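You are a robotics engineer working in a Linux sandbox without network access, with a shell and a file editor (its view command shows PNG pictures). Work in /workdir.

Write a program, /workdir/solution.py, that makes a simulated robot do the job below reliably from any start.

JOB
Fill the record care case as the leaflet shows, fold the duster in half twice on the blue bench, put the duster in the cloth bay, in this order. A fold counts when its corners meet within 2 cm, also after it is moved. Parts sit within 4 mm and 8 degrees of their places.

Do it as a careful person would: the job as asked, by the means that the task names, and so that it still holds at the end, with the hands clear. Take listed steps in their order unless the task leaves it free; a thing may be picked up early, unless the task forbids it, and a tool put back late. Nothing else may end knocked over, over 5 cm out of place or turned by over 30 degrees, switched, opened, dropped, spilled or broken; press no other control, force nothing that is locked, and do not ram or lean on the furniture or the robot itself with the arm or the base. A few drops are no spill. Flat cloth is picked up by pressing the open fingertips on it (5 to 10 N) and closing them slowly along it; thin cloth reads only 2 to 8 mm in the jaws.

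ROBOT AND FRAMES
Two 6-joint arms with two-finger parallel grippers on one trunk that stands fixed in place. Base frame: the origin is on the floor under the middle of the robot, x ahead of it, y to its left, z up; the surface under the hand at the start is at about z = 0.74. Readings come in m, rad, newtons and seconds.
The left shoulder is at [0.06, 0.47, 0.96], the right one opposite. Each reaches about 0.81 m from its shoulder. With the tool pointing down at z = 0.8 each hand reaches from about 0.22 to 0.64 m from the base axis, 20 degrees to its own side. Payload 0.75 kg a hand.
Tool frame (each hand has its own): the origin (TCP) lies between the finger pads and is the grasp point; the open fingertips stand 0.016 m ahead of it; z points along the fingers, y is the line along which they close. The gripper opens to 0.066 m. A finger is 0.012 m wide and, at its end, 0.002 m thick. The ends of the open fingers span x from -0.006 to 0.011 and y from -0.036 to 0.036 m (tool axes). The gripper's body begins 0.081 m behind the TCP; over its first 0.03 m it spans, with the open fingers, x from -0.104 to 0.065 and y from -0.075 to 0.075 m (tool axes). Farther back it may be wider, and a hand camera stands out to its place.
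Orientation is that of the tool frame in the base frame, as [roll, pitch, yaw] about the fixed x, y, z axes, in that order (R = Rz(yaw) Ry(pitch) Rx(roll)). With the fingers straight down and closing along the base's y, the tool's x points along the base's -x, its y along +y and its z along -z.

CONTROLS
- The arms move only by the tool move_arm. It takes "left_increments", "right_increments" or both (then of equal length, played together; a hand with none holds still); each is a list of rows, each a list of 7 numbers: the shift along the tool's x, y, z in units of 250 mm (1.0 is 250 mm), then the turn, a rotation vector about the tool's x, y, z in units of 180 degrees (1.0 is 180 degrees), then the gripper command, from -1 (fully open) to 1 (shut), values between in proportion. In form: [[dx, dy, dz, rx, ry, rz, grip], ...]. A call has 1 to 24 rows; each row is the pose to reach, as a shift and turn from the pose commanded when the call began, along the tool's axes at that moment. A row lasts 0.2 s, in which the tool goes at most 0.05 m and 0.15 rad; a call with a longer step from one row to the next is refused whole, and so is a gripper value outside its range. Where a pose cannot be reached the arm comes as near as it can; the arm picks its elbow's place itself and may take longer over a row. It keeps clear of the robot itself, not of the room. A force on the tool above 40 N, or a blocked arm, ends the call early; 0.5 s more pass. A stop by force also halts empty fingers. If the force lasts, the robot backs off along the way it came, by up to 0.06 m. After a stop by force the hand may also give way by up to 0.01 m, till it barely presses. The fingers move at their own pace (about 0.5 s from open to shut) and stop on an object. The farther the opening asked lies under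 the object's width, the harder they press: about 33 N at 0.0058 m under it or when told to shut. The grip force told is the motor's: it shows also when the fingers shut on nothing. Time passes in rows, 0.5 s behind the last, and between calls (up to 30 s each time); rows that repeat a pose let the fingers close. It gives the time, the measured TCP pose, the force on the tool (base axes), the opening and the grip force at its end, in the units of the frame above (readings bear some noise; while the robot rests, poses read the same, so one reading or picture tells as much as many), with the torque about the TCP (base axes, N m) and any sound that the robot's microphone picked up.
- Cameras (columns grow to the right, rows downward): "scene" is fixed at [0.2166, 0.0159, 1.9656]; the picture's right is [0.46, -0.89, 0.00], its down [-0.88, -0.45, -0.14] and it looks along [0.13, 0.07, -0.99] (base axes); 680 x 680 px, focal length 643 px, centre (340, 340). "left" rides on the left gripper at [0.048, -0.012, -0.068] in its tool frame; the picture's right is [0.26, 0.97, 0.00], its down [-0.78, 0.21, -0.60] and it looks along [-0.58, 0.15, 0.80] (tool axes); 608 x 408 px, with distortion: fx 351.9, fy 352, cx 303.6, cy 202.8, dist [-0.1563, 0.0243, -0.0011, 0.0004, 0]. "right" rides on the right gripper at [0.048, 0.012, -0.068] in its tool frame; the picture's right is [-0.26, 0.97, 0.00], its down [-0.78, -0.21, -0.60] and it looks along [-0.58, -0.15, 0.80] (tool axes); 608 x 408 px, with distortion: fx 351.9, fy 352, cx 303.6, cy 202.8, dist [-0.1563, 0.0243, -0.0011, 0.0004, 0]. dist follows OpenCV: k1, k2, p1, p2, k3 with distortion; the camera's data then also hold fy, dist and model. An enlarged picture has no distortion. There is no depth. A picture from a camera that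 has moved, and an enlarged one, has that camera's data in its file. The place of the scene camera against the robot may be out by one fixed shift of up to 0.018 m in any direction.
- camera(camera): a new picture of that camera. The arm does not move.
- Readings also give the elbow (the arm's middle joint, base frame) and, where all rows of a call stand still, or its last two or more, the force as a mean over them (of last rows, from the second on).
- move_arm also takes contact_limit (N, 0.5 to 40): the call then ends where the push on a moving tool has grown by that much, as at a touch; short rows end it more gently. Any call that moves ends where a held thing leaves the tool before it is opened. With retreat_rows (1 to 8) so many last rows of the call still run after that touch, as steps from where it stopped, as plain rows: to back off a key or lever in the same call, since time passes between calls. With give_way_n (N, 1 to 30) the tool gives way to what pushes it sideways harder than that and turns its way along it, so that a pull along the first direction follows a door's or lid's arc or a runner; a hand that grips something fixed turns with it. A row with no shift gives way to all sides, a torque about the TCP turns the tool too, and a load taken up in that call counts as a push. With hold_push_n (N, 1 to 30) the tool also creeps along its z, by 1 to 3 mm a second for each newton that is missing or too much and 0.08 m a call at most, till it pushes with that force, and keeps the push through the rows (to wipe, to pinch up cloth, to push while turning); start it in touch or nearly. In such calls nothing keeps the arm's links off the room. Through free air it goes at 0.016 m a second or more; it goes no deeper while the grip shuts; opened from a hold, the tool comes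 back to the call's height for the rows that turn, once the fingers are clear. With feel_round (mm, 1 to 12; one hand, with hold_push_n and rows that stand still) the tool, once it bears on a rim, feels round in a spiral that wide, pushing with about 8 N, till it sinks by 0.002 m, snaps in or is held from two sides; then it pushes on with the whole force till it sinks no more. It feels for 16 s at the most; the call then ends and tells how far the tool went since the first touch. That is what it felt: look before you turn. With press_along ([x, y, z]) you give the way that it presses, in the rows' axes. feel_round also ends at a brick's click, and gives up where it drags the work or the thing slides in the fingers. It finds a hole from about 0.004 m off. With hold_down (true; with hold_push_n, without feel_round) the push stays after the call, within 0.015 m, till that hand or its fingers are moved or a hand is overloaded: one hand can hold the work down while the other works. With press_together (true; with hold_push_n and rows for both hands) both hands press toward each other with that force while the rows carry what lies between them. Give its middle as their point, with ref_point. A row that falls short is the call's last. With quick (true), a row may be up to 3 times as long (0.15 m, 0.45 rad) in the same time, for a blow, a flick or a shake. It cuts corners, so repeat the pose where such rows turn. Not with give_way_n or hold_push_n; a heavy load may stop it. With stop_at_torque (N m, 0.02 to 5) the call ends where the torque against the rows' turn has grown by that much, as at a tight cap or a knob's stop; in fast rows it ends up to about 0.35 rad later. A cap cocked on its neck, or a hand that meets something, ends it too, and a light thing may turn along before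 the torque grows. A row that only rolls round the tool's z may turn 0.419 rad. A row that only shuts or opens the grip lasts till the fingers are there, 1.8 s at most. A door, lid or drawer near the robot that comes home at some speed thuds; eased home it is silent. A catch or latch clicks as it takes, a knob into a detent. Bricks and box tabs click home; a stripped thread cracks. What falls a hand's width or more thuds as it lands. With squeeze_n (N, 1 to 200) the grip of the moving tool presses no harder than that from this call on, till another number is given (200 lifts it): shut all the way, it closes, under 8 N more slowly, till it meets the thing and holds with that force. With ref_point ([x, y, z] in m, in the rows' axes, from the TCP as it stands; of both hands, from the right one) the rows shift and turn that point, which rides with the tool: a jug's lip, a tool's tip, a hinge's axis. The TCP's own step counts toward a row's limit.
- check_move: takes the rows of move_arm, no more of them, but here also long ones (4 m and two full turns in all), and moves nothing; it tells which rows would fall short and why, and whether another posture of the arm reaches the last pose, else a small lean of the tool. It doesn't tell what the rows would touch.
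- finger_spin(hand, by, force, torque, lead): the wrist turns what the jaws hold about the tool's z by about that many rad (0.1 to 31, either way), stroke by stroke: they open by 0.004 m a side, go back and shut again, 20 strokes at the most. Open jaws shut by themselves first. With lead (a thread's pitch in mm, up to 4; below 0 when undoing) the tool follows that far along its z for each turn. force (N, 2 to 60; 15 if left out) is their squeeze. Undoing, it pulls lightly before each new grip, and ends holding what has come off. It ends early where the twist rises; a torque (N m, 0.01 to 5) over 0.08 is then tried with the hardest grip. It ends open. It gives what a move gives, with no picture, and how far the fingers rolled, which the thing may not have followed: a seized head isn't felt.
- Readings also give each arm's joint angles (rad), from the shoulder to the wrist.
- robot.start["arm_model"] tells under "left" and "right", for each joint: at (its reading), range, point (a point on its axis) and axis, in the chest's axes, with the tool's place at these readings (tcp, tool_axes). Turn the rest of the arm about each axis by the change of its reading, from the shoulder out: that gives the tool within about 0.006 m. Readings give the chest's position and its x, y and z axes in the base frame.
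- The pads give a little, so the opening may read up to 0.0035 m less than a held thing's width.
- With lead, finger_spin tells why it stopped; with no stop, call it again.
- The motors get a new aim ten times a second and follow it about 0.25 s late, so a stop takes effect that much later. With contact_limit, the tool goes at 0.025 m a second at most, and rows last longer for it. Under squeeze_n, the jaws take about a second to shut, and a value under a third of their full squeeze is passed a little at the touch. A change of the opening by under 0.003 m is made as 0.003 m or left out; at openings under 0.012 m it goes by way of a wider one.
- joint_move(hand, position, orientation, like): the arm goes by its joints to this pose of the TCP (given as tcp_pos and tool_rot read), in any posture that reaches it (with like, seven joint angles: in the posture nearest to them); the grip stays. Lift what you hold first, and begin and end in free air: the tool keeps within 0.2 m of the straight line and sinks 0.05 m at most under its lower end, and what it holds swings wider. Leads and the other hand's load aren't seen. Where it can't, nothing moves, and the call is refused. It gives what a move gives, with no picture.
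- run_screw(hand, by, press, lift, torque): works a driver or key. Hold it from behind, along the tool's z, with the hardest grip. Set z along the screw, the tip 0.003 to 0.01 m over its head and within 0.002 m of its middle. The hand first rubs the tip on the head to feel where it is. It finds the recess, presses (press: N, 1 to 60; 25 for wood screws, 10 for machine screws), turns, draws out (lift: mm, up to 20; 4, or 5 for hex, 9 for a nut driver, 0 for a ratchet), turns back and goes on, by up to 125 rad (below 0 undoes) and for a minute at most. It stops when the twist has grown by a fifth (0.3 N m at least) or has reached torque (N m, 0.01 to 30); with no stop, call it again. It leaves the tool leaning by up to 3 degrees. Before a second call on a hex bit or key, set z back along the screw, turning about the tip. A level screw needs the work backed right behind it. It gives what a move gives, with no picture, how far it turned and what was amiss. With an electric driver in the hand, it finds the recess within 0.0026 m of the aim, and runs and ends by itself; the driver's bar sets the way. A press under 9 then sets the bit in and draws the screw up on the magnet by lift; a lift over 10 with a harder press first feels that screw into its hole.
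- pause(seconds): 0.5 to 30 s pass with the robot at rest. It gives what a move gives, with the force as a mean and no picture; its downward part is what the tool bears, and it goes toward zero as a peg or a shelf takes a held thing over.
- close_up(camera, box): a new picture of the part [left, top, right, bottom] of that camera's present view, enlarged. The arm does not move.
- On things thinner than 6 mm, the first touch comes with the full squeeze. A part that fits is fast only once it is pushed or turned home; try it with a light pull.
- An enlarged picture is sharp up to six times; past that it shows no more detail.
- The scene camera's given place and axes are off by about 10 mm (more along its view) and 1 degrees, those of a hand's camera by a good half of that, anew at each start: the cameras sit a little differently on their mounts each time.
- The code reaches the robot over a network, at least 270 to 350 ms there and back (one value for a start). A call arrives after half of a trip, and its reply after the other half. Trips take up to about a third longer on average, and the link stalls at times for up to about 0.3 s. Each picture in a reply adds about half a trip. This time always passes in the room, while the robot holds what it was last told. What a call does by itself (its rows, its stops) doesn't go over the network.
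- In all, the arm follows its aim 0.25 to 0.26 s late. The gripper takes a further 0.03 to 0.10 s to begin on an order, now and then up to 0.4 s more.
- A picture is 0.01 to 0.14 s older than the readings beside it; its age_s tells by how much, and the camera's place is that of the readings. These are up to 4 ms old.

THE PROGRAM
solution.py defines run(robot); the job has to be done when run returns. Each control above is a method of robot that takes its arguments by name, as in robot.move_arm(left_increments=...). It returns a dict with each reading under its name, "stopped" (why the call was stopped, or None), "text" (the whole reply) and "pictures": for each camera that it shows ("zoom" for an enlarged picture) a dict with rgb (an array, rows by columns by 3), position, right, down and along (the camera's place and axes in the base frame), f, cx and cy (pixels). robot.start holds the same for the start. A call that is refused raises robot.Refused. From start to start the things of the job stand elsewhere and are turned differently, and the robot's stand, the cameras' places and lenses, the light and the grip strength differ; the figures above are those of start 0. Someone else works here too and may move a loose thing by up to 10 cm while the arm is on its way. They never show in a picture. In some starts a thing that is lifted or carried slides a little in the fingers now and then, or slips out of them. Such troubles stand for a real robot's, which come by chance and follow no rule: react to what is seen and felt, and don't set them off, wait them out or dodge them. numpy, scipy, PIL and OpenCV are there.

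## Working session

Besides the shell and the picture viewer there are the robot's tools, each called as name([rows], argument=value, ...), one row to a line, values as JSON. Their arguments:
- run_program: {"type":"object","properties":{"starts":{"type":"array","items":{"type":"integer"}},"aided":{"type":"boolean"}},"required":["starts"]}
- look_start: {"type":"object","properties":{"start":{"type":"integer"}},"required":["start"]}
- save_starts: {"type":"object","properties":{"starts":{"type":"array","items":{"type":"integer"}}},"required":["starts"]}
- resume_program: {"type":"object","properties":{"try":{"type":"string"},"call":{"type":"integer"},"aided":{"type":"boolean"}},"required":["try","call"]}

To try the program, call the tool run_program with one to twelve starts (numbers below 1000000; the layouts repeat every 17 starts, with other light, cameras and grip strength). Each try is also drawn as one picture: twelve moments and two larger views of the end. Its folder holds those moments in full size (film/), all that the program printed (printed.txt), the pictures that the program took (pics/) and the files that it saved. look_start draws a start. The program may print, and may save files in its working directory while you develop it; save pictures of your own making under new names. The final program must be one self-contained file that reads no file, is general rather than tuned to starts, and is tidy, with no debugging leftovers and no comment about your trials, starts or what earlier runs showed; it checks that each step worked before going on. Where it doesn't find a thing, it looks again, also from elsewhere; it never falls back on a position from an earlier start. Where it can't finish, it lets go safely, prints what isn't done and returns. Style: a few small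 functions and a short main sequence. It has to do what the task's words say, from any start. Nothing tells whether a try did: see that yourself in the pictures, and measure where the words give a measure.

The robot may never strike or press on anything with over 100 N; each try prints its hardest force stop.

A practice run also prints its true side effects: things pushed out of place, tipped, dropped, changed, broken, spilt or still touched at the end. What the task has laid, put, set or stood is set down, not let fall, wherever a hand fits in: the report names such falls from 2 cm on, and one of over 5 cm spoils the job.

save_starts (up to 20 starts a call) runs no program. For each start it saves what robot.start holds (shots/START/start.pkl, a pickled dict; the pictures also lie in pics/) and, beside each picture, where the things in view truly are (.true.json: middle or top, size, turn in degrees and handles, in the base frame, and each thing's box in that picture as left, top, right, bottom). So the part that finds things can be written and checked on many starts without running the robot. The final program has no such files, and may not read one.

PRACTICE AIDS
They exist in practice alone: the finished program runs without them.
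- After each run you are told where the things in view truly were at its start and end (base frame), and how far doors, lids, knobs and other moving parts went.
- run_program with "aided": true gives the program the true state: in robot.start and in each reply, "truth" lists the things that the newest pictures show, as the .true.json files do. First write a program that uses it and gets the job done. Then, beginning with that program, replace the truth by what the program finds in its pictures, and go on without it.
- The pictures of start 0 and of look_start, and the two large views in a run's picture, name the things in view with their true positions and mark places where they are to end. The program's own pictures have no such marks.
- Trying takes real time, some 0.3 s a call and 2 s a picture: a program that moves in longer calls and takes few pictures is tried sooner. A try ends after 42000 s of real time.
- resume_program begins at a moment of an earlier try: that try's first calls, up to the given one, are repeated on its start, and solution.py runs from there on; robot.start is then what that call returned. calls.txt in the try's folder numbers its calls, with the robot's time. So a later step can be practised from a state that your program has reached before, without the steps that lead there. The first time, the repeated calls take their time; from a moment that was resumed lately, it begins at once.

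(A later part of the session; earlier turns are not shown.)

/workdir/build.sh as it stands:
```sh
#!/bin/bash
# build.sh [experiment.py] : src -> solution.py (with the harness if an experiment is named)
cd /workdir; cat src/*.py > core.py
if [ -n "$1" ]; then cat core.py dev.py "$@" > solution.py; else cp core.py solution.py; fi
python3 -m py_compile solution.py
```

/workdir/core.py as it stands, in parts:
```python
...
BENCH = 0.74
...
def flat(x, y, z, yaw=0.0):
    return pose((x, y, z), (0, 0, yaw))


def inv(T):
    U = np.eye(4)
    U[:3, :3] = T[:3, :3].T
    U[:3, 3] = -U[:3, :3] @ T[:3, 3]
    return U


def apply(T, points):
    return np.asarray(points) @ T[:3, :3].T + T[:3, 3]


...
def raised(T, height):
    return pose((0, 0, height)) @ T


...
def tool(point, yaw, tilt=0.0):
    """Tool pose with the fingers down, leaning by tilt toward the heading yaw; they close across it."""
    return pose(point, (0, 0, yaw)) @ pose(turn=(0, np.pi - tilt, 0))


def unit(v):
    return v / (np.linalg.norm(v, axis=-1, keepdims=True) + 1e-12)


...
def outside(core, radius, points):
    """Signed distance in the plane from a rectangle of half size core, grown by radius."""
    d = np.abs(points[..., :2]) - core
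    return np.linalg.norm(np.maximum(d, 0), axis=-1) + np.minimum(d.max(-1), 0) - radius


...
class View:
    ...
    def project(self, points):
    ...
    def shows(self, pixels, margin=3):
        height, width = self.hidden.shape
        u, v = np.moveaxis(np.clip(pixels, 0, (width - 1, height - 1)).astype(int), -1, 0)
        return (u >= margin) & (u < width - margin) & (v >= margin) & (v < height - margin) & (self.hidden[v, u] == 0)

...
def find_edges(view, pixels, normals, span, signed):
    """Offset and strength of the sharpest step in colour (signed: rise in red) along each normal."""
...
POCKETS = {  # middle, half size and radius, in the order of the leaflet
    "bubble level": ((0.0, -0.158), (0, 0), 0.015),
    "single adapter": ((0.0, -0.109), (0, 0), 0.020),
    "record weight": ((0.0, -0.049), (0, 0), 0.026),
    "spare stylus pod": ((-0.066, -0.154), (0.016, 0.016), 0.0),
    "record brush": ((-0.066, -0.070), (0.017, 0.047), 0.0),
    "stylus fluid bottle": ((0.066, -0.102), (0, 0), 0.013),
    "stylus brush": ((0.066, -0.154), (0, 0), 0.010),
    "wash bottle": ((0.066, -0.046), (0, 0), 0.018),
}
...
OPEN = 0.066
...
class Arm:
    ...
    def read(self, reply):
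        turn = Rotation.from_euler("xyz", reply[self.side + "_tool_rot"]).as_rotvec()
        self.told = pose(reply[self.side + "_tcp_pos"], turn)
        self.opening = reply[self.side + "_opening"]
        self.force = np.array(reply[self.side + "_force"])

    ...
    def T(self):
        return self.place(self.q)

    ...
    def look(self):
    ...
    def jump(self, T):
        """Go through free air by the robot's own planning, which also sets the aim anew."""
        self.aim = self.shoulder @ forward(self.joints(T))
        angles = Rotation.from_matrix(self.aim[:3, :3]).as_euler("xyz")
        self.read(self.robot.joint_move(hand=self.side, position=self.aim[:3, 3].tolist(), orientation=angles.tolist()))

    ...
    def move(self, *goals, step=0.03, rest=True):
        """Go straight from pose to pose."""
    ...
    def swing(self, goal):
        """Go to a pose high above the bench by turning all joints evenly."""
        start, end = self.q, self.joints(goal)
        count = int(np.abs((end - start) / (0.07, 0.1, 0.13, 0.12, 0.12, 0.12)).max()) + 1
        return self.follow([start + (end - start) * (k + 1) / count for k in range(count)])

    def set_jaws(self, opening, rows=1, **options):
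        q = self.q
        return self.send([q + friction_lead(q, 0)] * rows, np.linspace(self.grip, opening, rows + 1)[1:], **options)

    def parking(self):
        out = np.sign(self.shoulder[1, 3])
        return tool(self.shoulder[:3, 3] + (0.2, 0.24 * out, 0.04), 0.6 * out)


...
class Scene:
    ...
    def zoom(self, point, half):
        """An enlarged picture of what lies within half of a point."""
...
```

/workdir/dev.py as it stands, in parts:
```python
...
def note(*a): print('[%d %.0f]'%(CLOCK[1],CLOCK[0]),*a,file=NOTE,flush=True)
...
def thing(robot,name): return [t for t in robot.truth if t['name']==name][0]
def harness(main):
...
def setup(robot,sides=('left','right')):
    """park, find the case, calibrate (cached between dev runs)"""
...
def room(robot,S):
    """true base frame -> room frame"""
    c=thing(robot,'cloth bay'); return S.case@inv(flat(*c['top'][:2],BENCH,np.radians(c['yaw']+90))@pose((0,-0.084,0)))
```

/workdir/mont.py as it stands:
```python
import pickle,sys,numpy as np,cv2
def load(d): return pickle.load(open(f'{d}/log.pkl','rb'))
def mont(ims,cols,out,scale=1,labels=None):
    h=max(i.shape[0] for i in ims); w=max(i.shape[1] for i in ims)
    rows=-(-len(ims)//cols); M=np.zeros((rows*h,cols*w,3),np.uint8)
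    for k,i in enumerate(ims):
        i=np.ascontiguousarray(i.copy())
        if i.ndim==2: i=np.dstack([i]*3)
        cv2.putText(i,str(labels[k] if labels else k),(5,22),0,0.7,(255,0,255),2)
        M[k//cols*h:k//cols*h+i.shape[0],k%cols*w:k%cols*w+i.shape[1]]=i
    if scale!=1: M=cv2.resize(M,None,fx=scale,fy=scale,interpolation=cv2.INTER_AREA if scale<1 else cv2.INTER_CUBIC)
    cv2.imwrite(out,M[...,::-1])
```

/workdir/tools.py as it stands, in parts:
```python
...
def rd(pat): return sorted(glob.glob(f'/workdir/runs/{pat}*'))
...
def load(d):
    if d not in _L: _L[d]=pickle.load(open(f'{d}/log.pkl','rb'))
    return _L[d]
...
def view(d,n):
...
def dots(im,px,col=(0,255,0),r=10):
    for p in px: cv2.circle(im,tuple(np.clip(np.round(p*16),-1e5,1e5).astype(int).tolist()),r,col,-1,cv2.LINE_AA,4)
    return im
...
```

View /workdir/v/a.png

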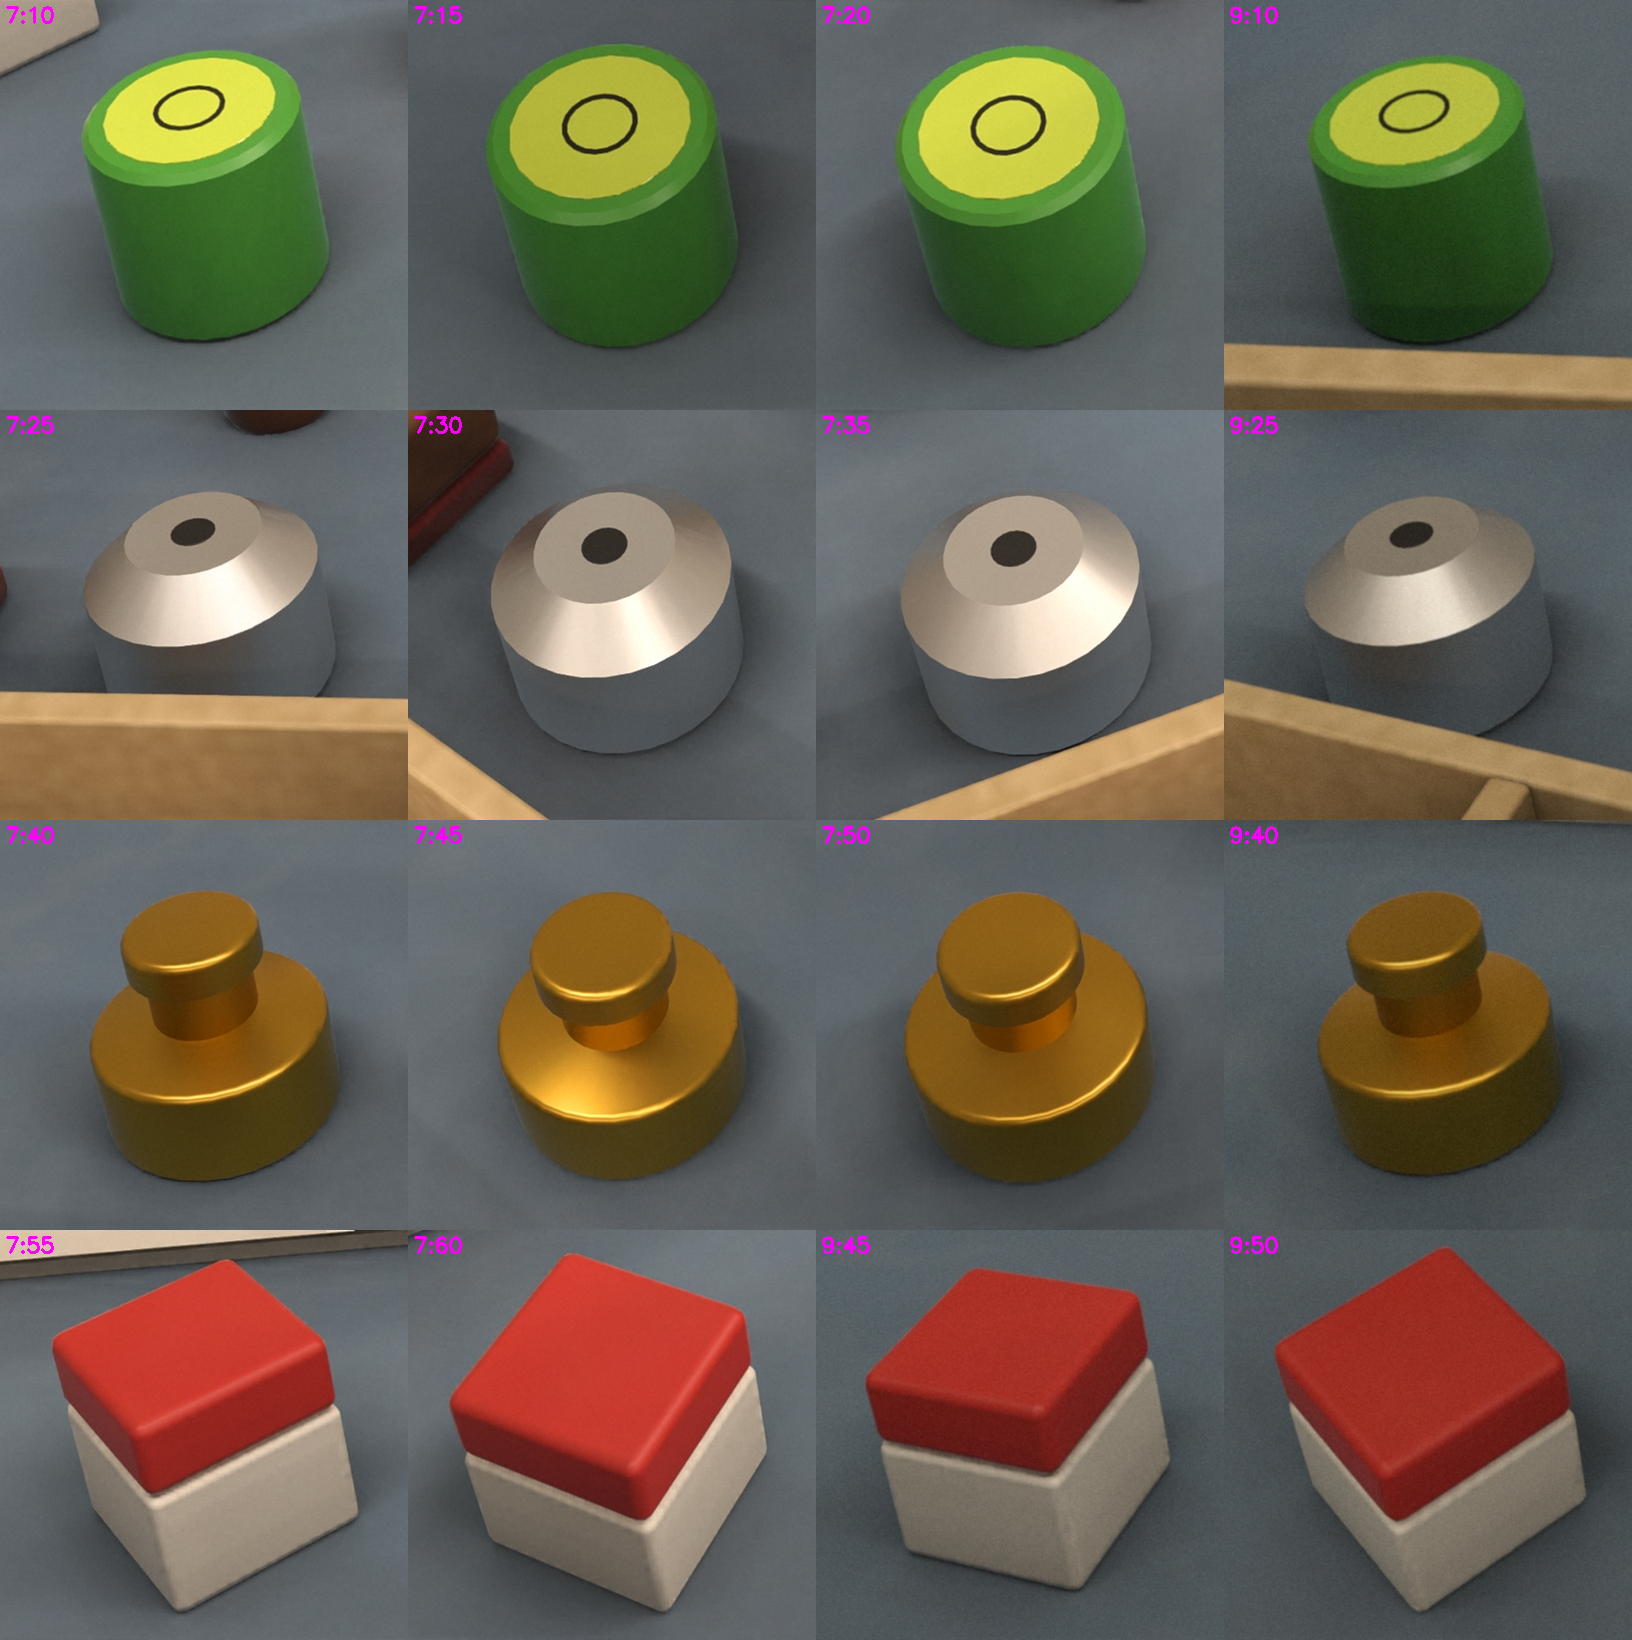

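View /workdir/v/b.png

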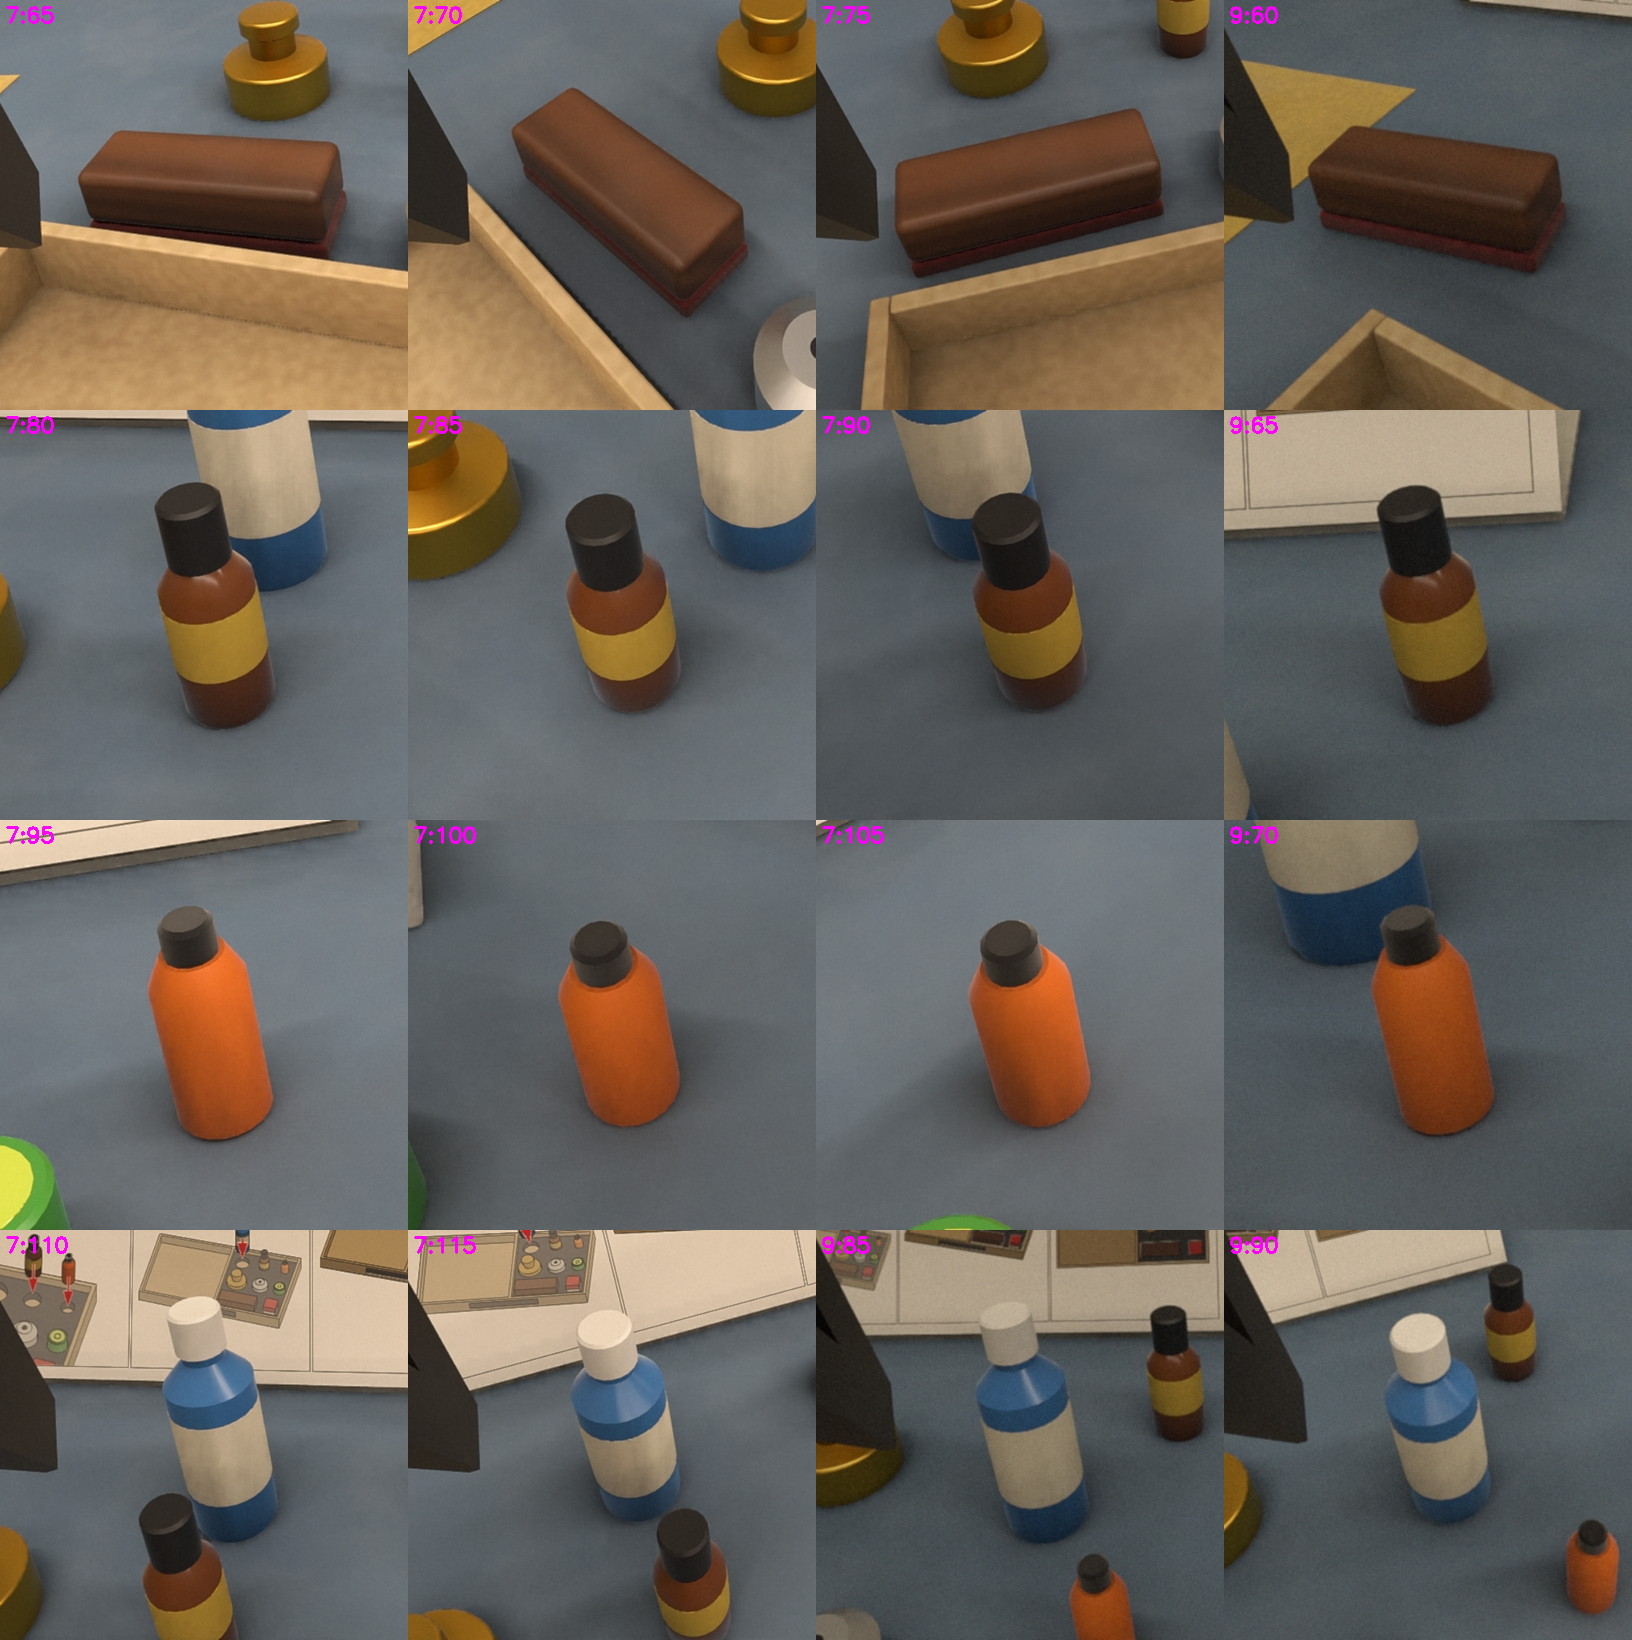

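```bash
cd /workdir && cat > prof.py <<'EOF'
from tools import *
# generic mesh from profile, fixed topology for fitting
def mesh(core,prof,na=48):
    ang=(np.arange(na)+0.5)*2*np.pi/na; n=np.c_[np.cos(ang),np.sin(ang)]; base=np.sign(n)*core
    # subdivide straight sides
    B=[];N=[]
    for k in range(na):
        k2=(k+1)%na; m=max(1,int(np.linalg.norm(np.sign(n[k])*CORE0-np.sign(n[k2])*CORE0)/0.003))
        for s in np.arange(m)/m: B.append(base[k]*(1-s)+base[k2]*s); N.append(n[k]*(1-s)+n[k2]*s)
    B=np.array(B);N=np.array(N); P=[];C=[]
    for i in range(len(prof)-1):
        for s in np.arange(SUB[i])/SUB[i]: P.append(prof[i]*(1-s)+prof[i+1]*s); C.append(i)
    P.append(prof[-1]); P=np.array(P)
    V=np.concatenate([B[None]+P[:,0,None,None]*N[None],np.broadcast_to(P[:,1,None,None],(len(P),len(B),1))],-1)
    return V,np.array(C)
def sel(V,C,cols,core,prof,eye):
    A=np.roll(V,-1,1); Nn=np.cross(A[1:]-V[:-1],V[1:]-A[:-1]); F=((eye-V[:-1])*Nn).sum(-1)>0
    col=np.array([cols[c] for c in C]); 
    ring=(F[1:]!=F[:-1])|((col[1:]!=col[:-1])[:,None]&F[1:]); gen=F!=np.roll(F,1,1)
    idx=np.arange(V.shape[0]*V.shape[1]).reshape(V.shape[:2])
    a=np.r_[idx[1:-1][ring],idx[:-1][gen]]; b=np.r_[np.roll(idx,-1,1)[1:-1][ring],idx[1:][gen]]
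    W=V.reshape(-1,3); p=(W[a]+W[b])/2
    ray=p[:,None]+unit(eye-p)[:,None]*np.geomspace(0.001,0.08,16)[:,None]
    r=np.interp(ray[...,2],prof[:,1]+np.arange(len(prof))*1e-7,prof[:,0],left=-1,right=-1)
    ok=(outside(core,r,ray)>-0.0002).all(1)&(np.linalg.norm(W[a]-W[b],axis=1)>2e-4)
    return a[ok],b[ok]
M={
'bubble level':(lambda p:((0,0),[(0,0),(p[0],0),(p[0],p[1]),(p[2],p[3]),(p[4],p[3]),(0,p[3])]),[14,24.8,12.8,26,11],'gggg l'.replace(' ','')),
'single adapter':(lambda p:((0,0),[(0,0),(p[0],0),(p[0],p[1]),(p[2],p[3]),(p[4],p[3]),(0,p[3])]),[19,19.5,11,28,3.6],'sscTk'),
'record weight':(lambda p:((0,0),[(0,0),(p[0],0),(p[0],p[1]-1.2),(p[0]-1.2,p[1]),(p[2],p[1]),(p[2],p[3]),(p[4]-.8,p[3]),(p[4],p[3]+.8),(p[4],p[5]-1.2),(p[4]-1.2,p[5]),(0,p[5])]),[25,22,10,35,13,44],'ggggnggggg'),
'spare stylus pod':(lambda p:((p[0]-1.5,p[0]-1.5),[(0,0),(.7,0),(1.5,.8),(1.5,p[1]-.8),(.7,p[1]),(0,p[1]),(p[2],p[1]+.8),(p[2],p[3]-.9),(p[2]-.9,p[3]),(0,p[3])]),[15,22,1.2,32],'wwwwwrrrr'),
'record brush':(lambda p:((p[0]-4,p[1]-4),[(0,0),(p[2]-.8,0),(p[2],.8),(p[2],p[3]-.8),(1,p[3]),(3,p[3]+1.2),(4,p[3]+4),(4,p[4]-4),(2.9,p[4]-1.1),(0,p[4]),(-1,p[4])]),[46,16,3.5,8,30],'rrrrbbbbbb'),
'stylus fluid bottle':(lambda p:((0,0),[(0,0),(p[0],0),(p[0],p[1]),(p[0],p[2]),(p[0],p[3]),(p[4],p[5]),(p[6],p[5]),(p[6],p[7]-.8),(p[6]-.8,p[7]),(0,p[7])]),[12,12,32,38,7,46,7.5,62],'bbybbkkkk'),
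'stylus brush':(lambda p:((0,0),[(0,0),(p[0],0),(p[0],p[1]),(p[2],p[3]),(p[4],p[3]),(p[4],p[5]-.7),(p[4]-.7,p[5]),(0,p[5])]),[9,31,5.5,36.5,4.5,43],'ooookkk'),
'wash bottle':(lambda p:((0,0),[(0,0),(p[0],0),(p[0],p[1]),(p[0],p[2]),(p[0],p[3]),(p[4],p[5]),(p[4],p[6]),(p[7],p[6]),(p[7],p[8]-1),(p[7]-1,p[8]),(0,p[8])]),[17,15,57,66,8,77,80,9.5,96],'bbwbbbwwww'),
}
ims=[]
for name,(f,p0,cols) in M.items():
    def model(p): c,pr=f(p); return np.array(c)/1000,np.array(pr)/1000
    p=np.array(p0,float); CORE0,pr=model(p); SUB=[max(1,int(np.linalg.norm(pr[i+1]-pr[i])/0.002)) for i in range(len(pr)-1)]
    vs=[];Ps=[]
    for d in rd('011_'):
        for nm,n in load(d)['keep']['shots']:
            if nm==name: vs.append((view(d,n),len(Ps)))
        Ps.append(load(d)['keep']['parts'][name])
    x=np.r_[p,np.zeros(3*len(Ps)+2*len(vs))]; k=len(p); sig=np.r_[np.full(k,2.),np.tile([2,2,.02],len(Ps)),np.full(2*len(vs),0.5)]; x0=x.copy()
    def pix(x,i,a,b):
        v,s=vs[i]; V,C=mesh(*model(x[:k])); W=V.reshape(-1,3); o=x[k+3*s:k+3*s+3]; T=Ps[s]@flat(o[0]/1000,o[1]/1000,0,o[2])
        sh=x[k+3*len(Ps)+2*i:][:2]/1000*v.focal[0]/0.25
        return v.project(apply(T,W[a]))+sh,v.project(apply(T,W[b]))+sh
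    for span in (16,12,9,6,4,3,3):
        rows=[];res=[];wt=[];keep=[]
        for i,(v,s) in enumerate(vs):
            V,C=mesh(*model(x[:k])); a,b=sel(V,C,cols,*model(x[:k]),apply(inv(Ps[s]@flat(0,0,0,x[k+3*s+2])),v.T[:3,3]))
            pa,pb=pix(x,i,a,b); mid=(pa+pb)/2; nr=unit(pb-pa)@[[0,-1],[1,0]]; off,st=find_edges(v,mid,nr,span,False); keep.append(mid)
            J=np.zeros((len(a),len(x)))
            for j in list(range(k))+list(range(k+3*s,k+3*s+3))+[k+3*len(Ps)+2*i,k+3*len(Ps)+2*i+1]:
                y=x.copy(); y[j]+=1e-3; qa,qb=pix(y,i,a,b); J[:,j]=(((qa+qb)/2-mid)*nr).sum(1)/1e-3
            rows.append(J);res.append(off);wt.append(np.clip((st-1.5)/6,0,1)*v.shows(mid))
        J=np.vstack(rows);r=np.concatenate(res);w0=np.concatenate(wt); st=np.zeros(len(x))
        for sc in (span/1.5,span/2.5,span/4,span/4):
            w=w0/(1+((r-J@st)/sc)**2)/sc**2/4
            st=np.linalg.solve(J.T@(w[:,None]*J)+np.diag(sig**-2),J.T@(w*r)-(x-x0)/sig**2)
        x+=st
    print(name,x[:k].round(2),'pose',x[k:k+3*len(Ps)].round(2),'view',np.abs(x[k+3*len(Ps):]).max().round(2),'med',np.median(np.abs(r[w0>.5])).round(2))
    for i in (0,len(vs)-1): ims.append(dots(np.ascontiguousarray(vs[i][0].rgb),keep[i],(255,0,255),14)[::-1,::-1][:,100:508])
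mont(ims,4,'v/a.png')
EOF
python3 prof.py
```

```text
bubble level [13.92 22.14 11.   26.12 10.99] pose [0.18 0.93 0.01 0.4  0.66 0.  ] view 0.33 med 0.29
single adapter [19.13 20.18 11.06 27.34  3.6 ] pose [-0.02  1.17 -0.   -1.43 -0.06  0.  ] view 0.54 med 0.13
record weight [24.68 24.2  11.01 35.31 13.93 44.05] pose [-0.5   0.46 -0.   -0.81  0.9   0.  ] view 0.26 med 0.26
spare stylus pod [15.05 20.16  1.23 31.73] pose [ 0.13  0.42  0.   -0.47  1.    0.  ] view 0.4 med 0.26
record brush [46.03 15.99  4.35  6.28 29.3 ] pose [-0.46  1.14  0.01 -0.77  0.2  -0.  ] view 0.65 med 0.27
stylus fluid bottle [12.13 15.35 33.91 36.05  7.87 44.69  7.89 61.7 ] pose [ 0.22  0.89 -0.   -0.79  1.9   0.  ] view 0.37 med 0.19
stylus brush [ 9.01 29.45  6.02 35.44  4.95 42.07] pose [-0.08  0.38  0.   -0.29  1.28  0.  ] view 0.71 med 0.22
wash bottle [17.26 18.61 55.61 65.19  9.49 74.41 79.3   9.56 95.64] pose [ 1.09  1.83 -0.    0.11  0.95  0.  ] view 0.58 med 0.27
```

View /workdir/v/a.png

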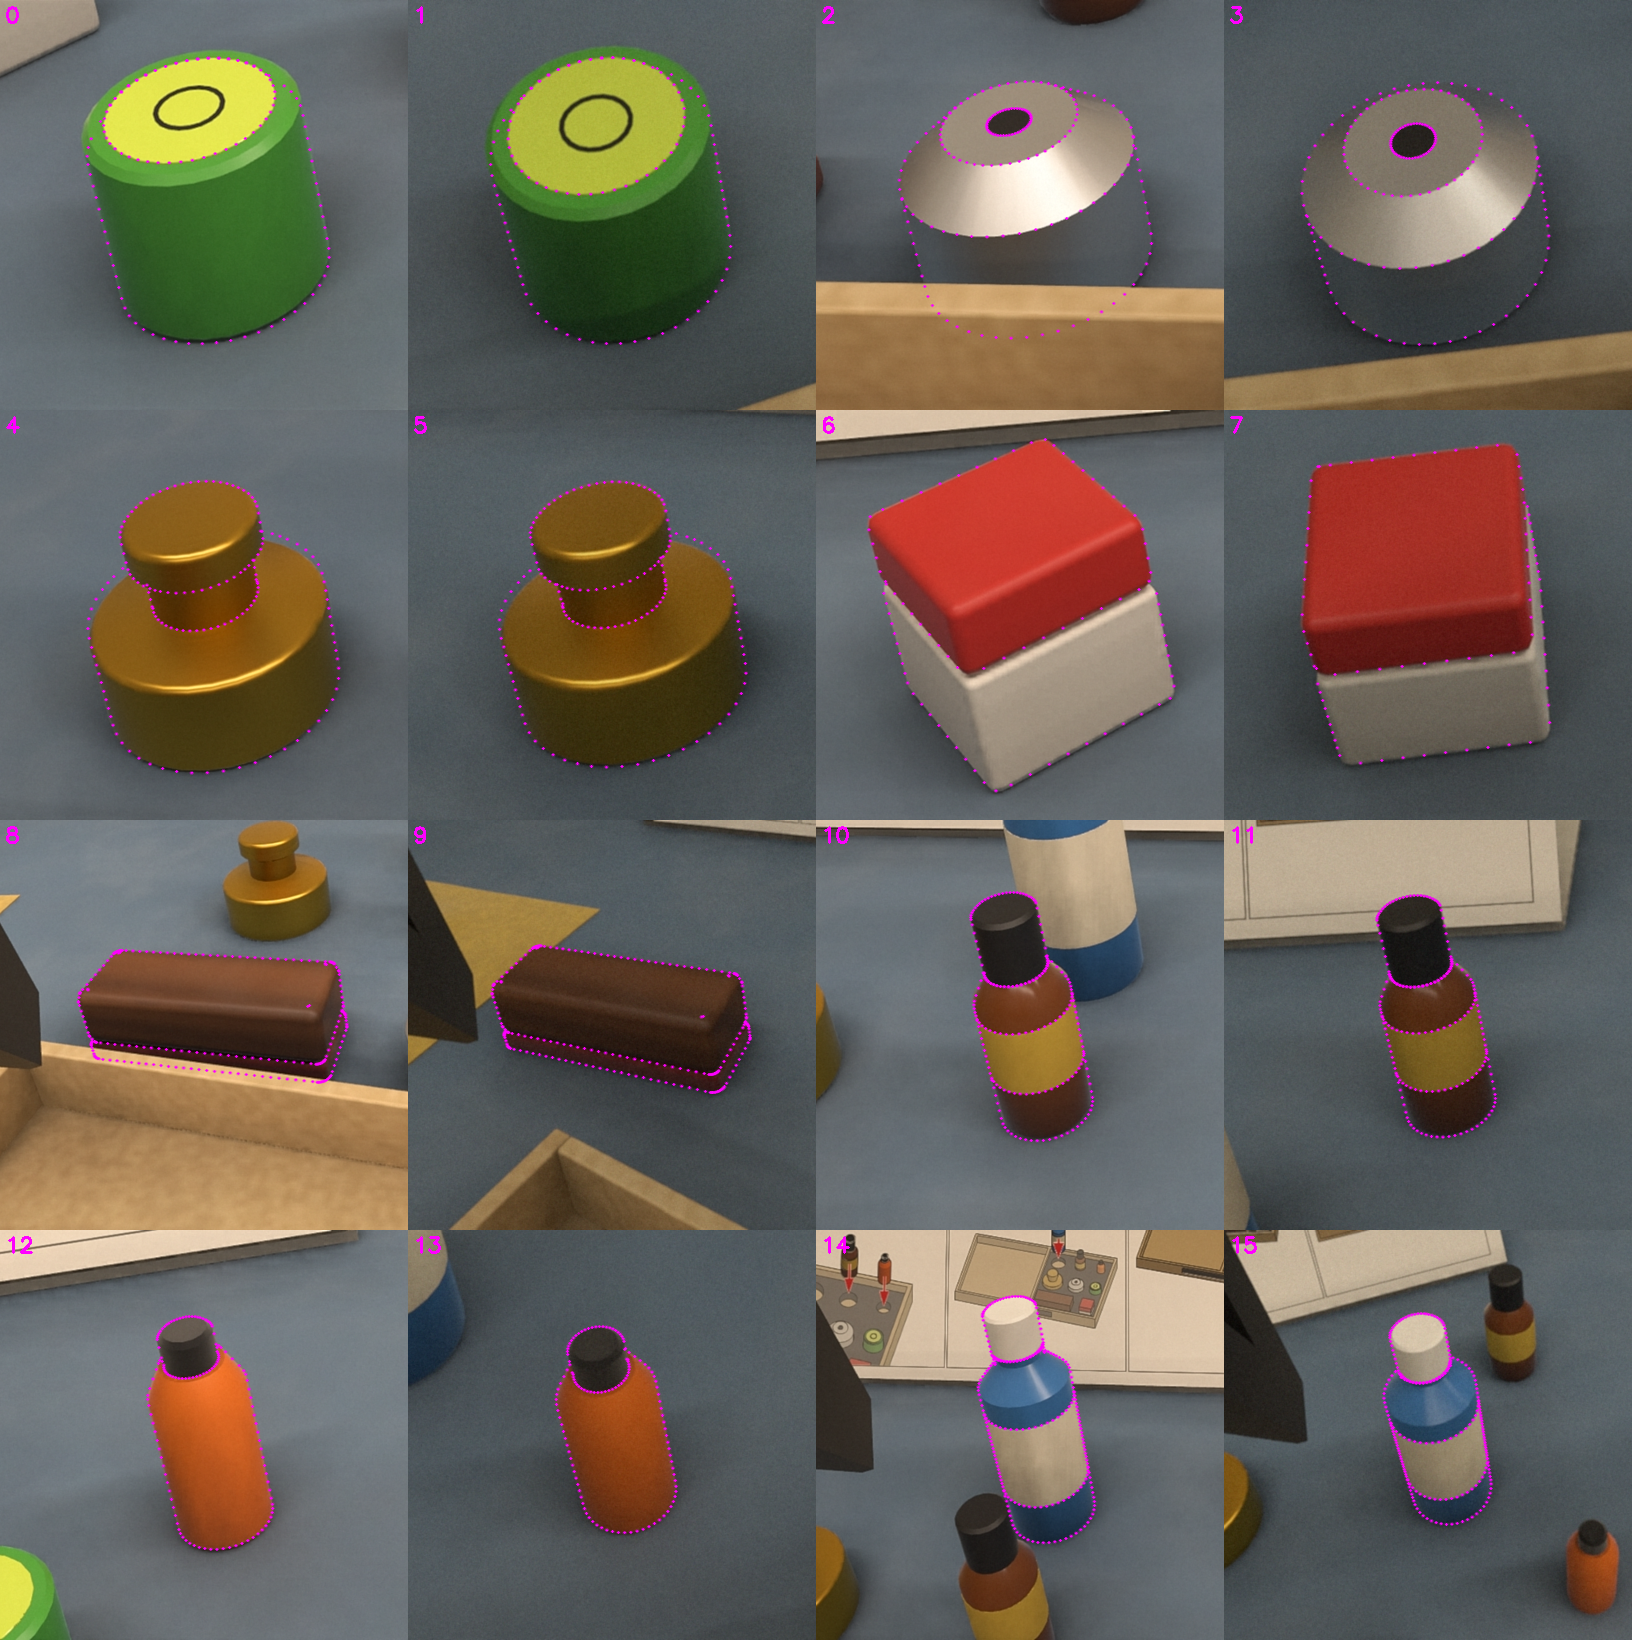

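```bash
cd /workdir && python3 - <<'EOF'
s=open('prof.py').read()
s=s.replace("""[(0,0),(p[0],0),(p[0],p[1]),(p[2],p[3]),(p[4],p[3]),(0,p[3])]),[14,24.8,12.8,26,11],'gggg l'.replace(' ','')""","""[(0,0),(p[0],0),(p[0],p[1]),(p[0]-1,p[1]+1),(p[2],p[1]+1),(p[2],p[3]),(p[4],p[3]),(p[5],p[3]),(0,p[3])]),[14,24.6,11,26,4.6,4],'ggggglkl'""")
s=s.replace("""(p[0]-1.2,p[1]),(p[2],p[1]),(p[2],p[3])""","""(p[0]-1.2,p[1]),(p[2],p[6]),(p[2],p[3])""").replace("[25,22,10,35,13,44]","[25,21,11,35.3,14,44,24.2]")
s=s.replace("(16,12,9,6,4,3,3)","((16,12,9,6,4,3,3) if name!='bubble level' else (8,7,6,5,4,3,3))").replace("for name,(f,p0,cols) in M.items():","for name,(f,p0,cols) in list(M.items())[:3]:").replace("mont(ims,4","mont(ims,3")
s=s.replace("x=np.r_[p,np.zeros(3*len(Ps)+2*len(vs))];","x=np.r_[p,0,.8,0,0,.7,0,np.zeros(2*len(vs))];")
open('prof.py','w').write(s)
EOF
python3 prof.py
```

```text
bubble level [13.92 25.08 11.   26.26  4.62  3.93] pose [ 0.13  0.97  0.    0.38  0.8  -0.  ] view 0.36 med 0.34
single adapter [19.13 20.18 11.06 27.34  3.6 ] pose [-0.02  1.19 -0.   -1.44 -0.04  0.  ] view 0.55 med 0.13
record weight [24.75 21.6  11.02 35.27 13.94 44.   24.16] pose [-0.52  0.51 -0.   -0.83  0.97  0.  ] view 0.26 med 0.21
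```

View /workdir/v/a.png

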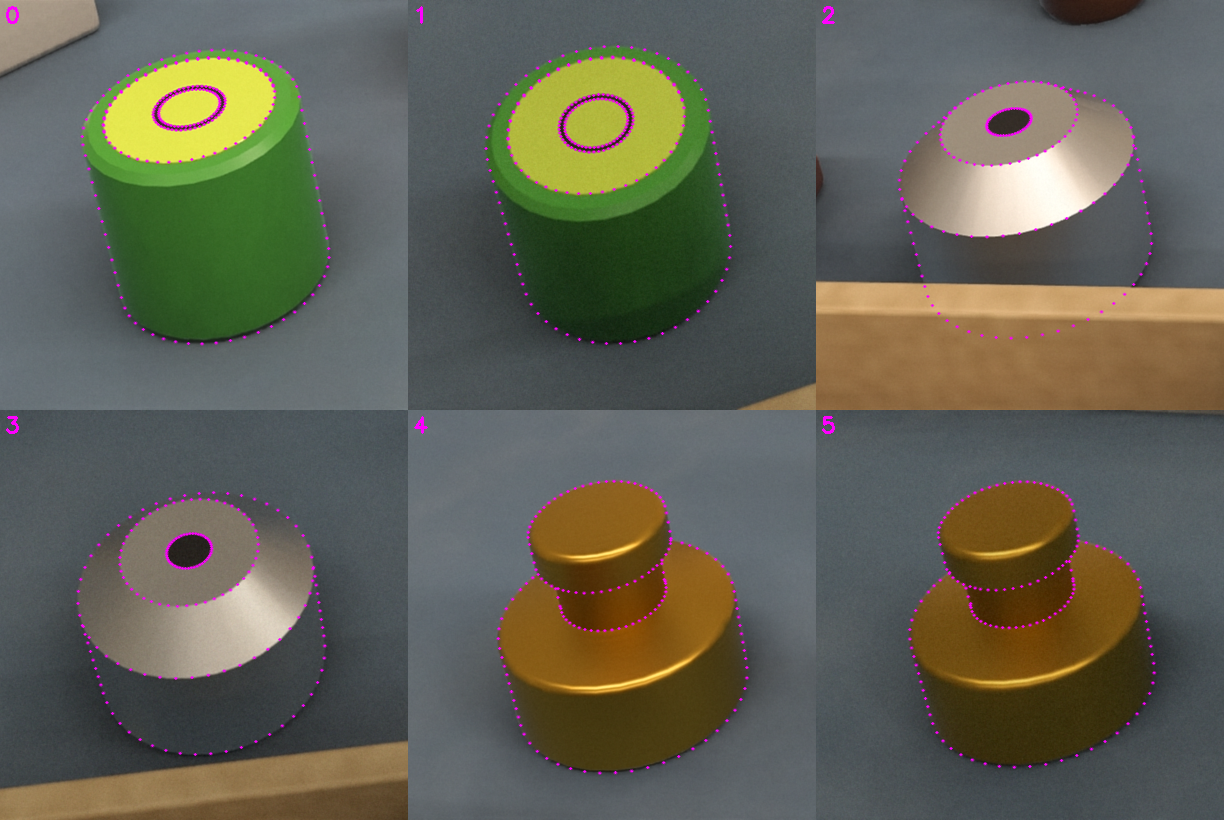

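```bash
cd /workdir
cat > cl.py <<'EOF'
def corners(robot,S):
    v=S.zoom(apply(S.case,(0.07,0.42,0)),0.26); t=thing(robot,'duster'); c=apply(room(robot,S),np.array(t['own_corners']))
    d=np.linalg.norm(c[:,None]-c,axis=-1)*1000
    note('corners',(c*1000).round().astype(int).tolist(),'AB AC AD BC BD CD',d[np.triu_indices(4,1)].round(),'top',t['top_z'],t['lies_open']); return c
def state(a,s=''): note(s,'T',(a.T[:3,3]*1000).round(1),'aim-told',((a.aim-a.told)[:3,3]*1000).round(1),'F',a.force,'open',a.opening)
def rows(a,grips,**kw):
    r=a.robot.move_arm(**{a.side+'_increments':[[0,0,0,0,0,0,float(1-2*g/OPEN)] for g in grips]},**kw); a.read(r); a.grip=grips[-1]; return r
def pinch(a,p,yaw,opening=0.04,push=7,tilt=0,look=True):
    T=tool((0,0,0),yaw,tilt); T[:3,3]=np.r_[p[:2],BENCH+0.005]-0.016*T[:3,2]
    a.swing(raised(T,0.14)); a.set_jaws(opening); a.move(raised(T,0.01)); a.move(T); state(a,'near')
    rows(a,[opening]*8,hold_push_n=push); state(a,'pressed')
    if look: a.look()
    rows(a,list(np.linspace(opening,0,12))+[0,0],hold_push_n=push); state(a,'shut')
    if look: a.look()
    r=a.robot.move_arm(**{a.side+'_increments':[[0,0,-0.04*k,0,0,0,1] for k in (1,2,3)]}); a.read(r); state(a,'lifted')
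    a.jump(a.T); state(a,'sync')
    return T
def arc(a,T,goal,height,low=0.012,n=16,shots=()):
    """from T to goal (xy), sine-like arc"""
    ps=[]
    for k in range(1,n+1):
        s=k/n; u=(1-np.cos(np.pi*s))/2; G=T.copy(); G[:2,3]+=u*(goal[:2]-T[:2,3]); G[2,3]+=height*np.sin(np.pi*s)+low*s
        if k>1: ps.append(G)
        if k in shots or k==n: a.move(*ps,step=0.02); ps=[]; a.look(); state(a,'arc')
def release(a,opening=0.04):
    a.set_jaws(opening,4); a.move(raised(a.T,0.04),step=0.01); a.look(); a.move(raised(a.T,0.1)); a.swing(a.parking())
EOF
cat > e7.py <<'EOF'
def main(robot):
    S,L,R=setup(robot,('left',))
    A,B,C,D=corners(robot,S)
    m0,m1=(A+D)/2,(B+C)/2; u=unit(m1-m0); yaw=np.arctan2(u[1],u[0])+np.pi/2
    T=pinch(L,m0+0.025*u,yaw); L.look()
    arc(L,T,m1-0.025*u,0.12,shots=(5,8,12)); S.zoom(apply(S.case,(0.07,0.42,0)),0.26); release(L)
    A,B,C,D=corners(robot,S)
run=harness(main)
EOF
./build.sh cl.py e7.py
```

```text
(no output)
```

run_program(starts=[9], aided=true)

```text
start 9: the program ran to its end; ended at 63 s after 31 calls; force stops 0; side effects: none; picture: runs/012_start9/film.png
truly, at the start (base frame, m): wash bottle middle [0.633, -0.164, 0.788], turned -69.0 degrees; stylus fluid bottle middle [0.695, -0.207, 0.771], turned -76.0 degrees; stylus brush middle [0.576, -0.209, 0.761], turned -60.0 degrees; record weight middle [0.642, -0.058, 0.762], turned -104.0 degrees; single adapter middle [0.543, -0.126, 0.754], turned -114.0 degrees; bubble level middle [0.549, -0.278, 0.753], turned -62.0 degrees; record brush middle [0.564, 0.064, 0.755], turned -78.0 degrees; spare stylus pod middle [0.644, -0.343, 0.756], turned -113.0 degrees; duster middle [0.47, 0.271, 0.742], its own corners [[0.301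, 0.39, 0.741], [0.341, 0.115, 0.741], [0.637, 0.146, 0.741], [0.594, 0.438, 0.741]], 98% lying open; blue bench top [0.625, 0.1, 0.74], turned -90.0 degrees; cloth bay top [0.4, -0.071, 0.746], turned -90.0 degrees
truly, at the end (base frame, m): wash bottle middle [0.633, -0.164, 0.788], turned -69.0 degrees; stylus fluid bottle middle [0.695, -0.207, 0.771], turned -76.0 degrees; stylus brush middle [0.576, -0.209, 0.761], turned -60.0 degrees; record weight middle [0.642, -0.058, 0.762], turned -104.0 degrees; single adapter middle [0.543, -0.126, 0.754], turned -114.0 degrees; bubble level middle [0.549, -0.278, 0.753], turned -62.0 degrees; record brush middle [0.564, 0.064, 0.755], turned -78.0 degrees; spare stylus pod middle [0.644, -0.343, 0.756], turned -113.0 degrees; duster middle [0.472, 0.203, 0.745], its own corners [[0.463, 0.238, 0.742], [0.342, 0.111, 0.741], [0.638, 0.151, 0.741], [0.437, 0.274, 0.741]], 48% lying open; blue bench top [0.625, 0.1, 0.74], turned -90.0 degrees; cloth bay top [0.4, -0.071, 0.746], turned -90.0 degrees
```

```bash
cd /workdir; cut -c1-260 runs/012_start9/notes.txt; python3 - <<'EOF'
from tools import *
d='runs/012_start9'; D=load(d); ims=[];lab=[]
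for v in D['views'][2:]:
    im=view(d,v['n']).rgb
    im=cv2.resize(im,(408,408),interpolation=cv2.INTER_AREA) if im.shape[0]>500 else im[::-1,::-1]
    ims.append(im);lab.append(v['n'])
mont(ims,3,'v/a.png',labels=lab,scale=0.85)
EOF
```

```text
[4 4] case [ 0.3855 -0.1295  0.74  ] 0.008819034906268298
[4 4] left [ 0.4306 -0.1376 -0.0305 -1.8942  1.9778 -0.9321] [-14.1394  24.7248  -0.3497] [0.118  0.167  0.7742] [ 2.9818 -0.5708 -6.8156] [ 0.6204 -0.0226 -0.0181]
[5 4] corners [[282, 415, 741], [324, 140, 741], [620, 174, 741], [574, 465, 741]] AB AC AD BC BD CD [278. 415. 297. 298. 410. 295.] top 0.759 0.98
[9 17] near T [432.1 415.8 761.7] aim-told [ 5.8 -2.   8.7] F [-1.2  0.  -1.3] open 0.0399
[10 20] pressed T [436.8 415.1 756.1] aim-told [ 1.1 -1.  14.2] F [-7.2  0.8 12.7] open 0.0403
[12 30] shut T [438.8 416.3 755.9] aim-told [-0.9 -2.1 14.4] F [-4.1  2.  10.5] open 0.0073
[14 33] lifted T [430.6 416.  769.4] aim-told [ 7.2 -2.4  1.1] F [ 9.2 -2.9 -6.3] open 0.007
[15 34] sync T [428.5 415.8 768. ] aim-told [2.1 0.2 1.5] F [-3.   0.9  3.9] open 0.007
[18 38] arc T [439.7 362.6 865.3] aim-told [ 3.7 -0.5  9.8] F [ 1.7 -1.3 -1.5] open 0.007
[20 41] arc T [448.7 296.6 887.6] aim-told [ 4.2  0.3 11.6] F [ 3.4 -2.5 -0.2] open 0.007
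[22 44] arc T [463.4 214.7 854.9] aim-told [ 2.7 -1.3 14.6] F [ 6.6 -5.1 -0.2] open 0.007
[24 48] arc T [468.  180.1 773.4] aim-told [ 5.4 -2.6 15.4] F [ 3.1 -2.9 -0.8] open 0.007
[31 62] corners [[445, 264, 742], [325, 136, 741], [621, 179, 741], [419, 300, 741]] AB AC AD BC BD CD [175. 195.  44. 299. 189. 236.] top 0.777 0.48
[31 62] cpu 1.347491973
```

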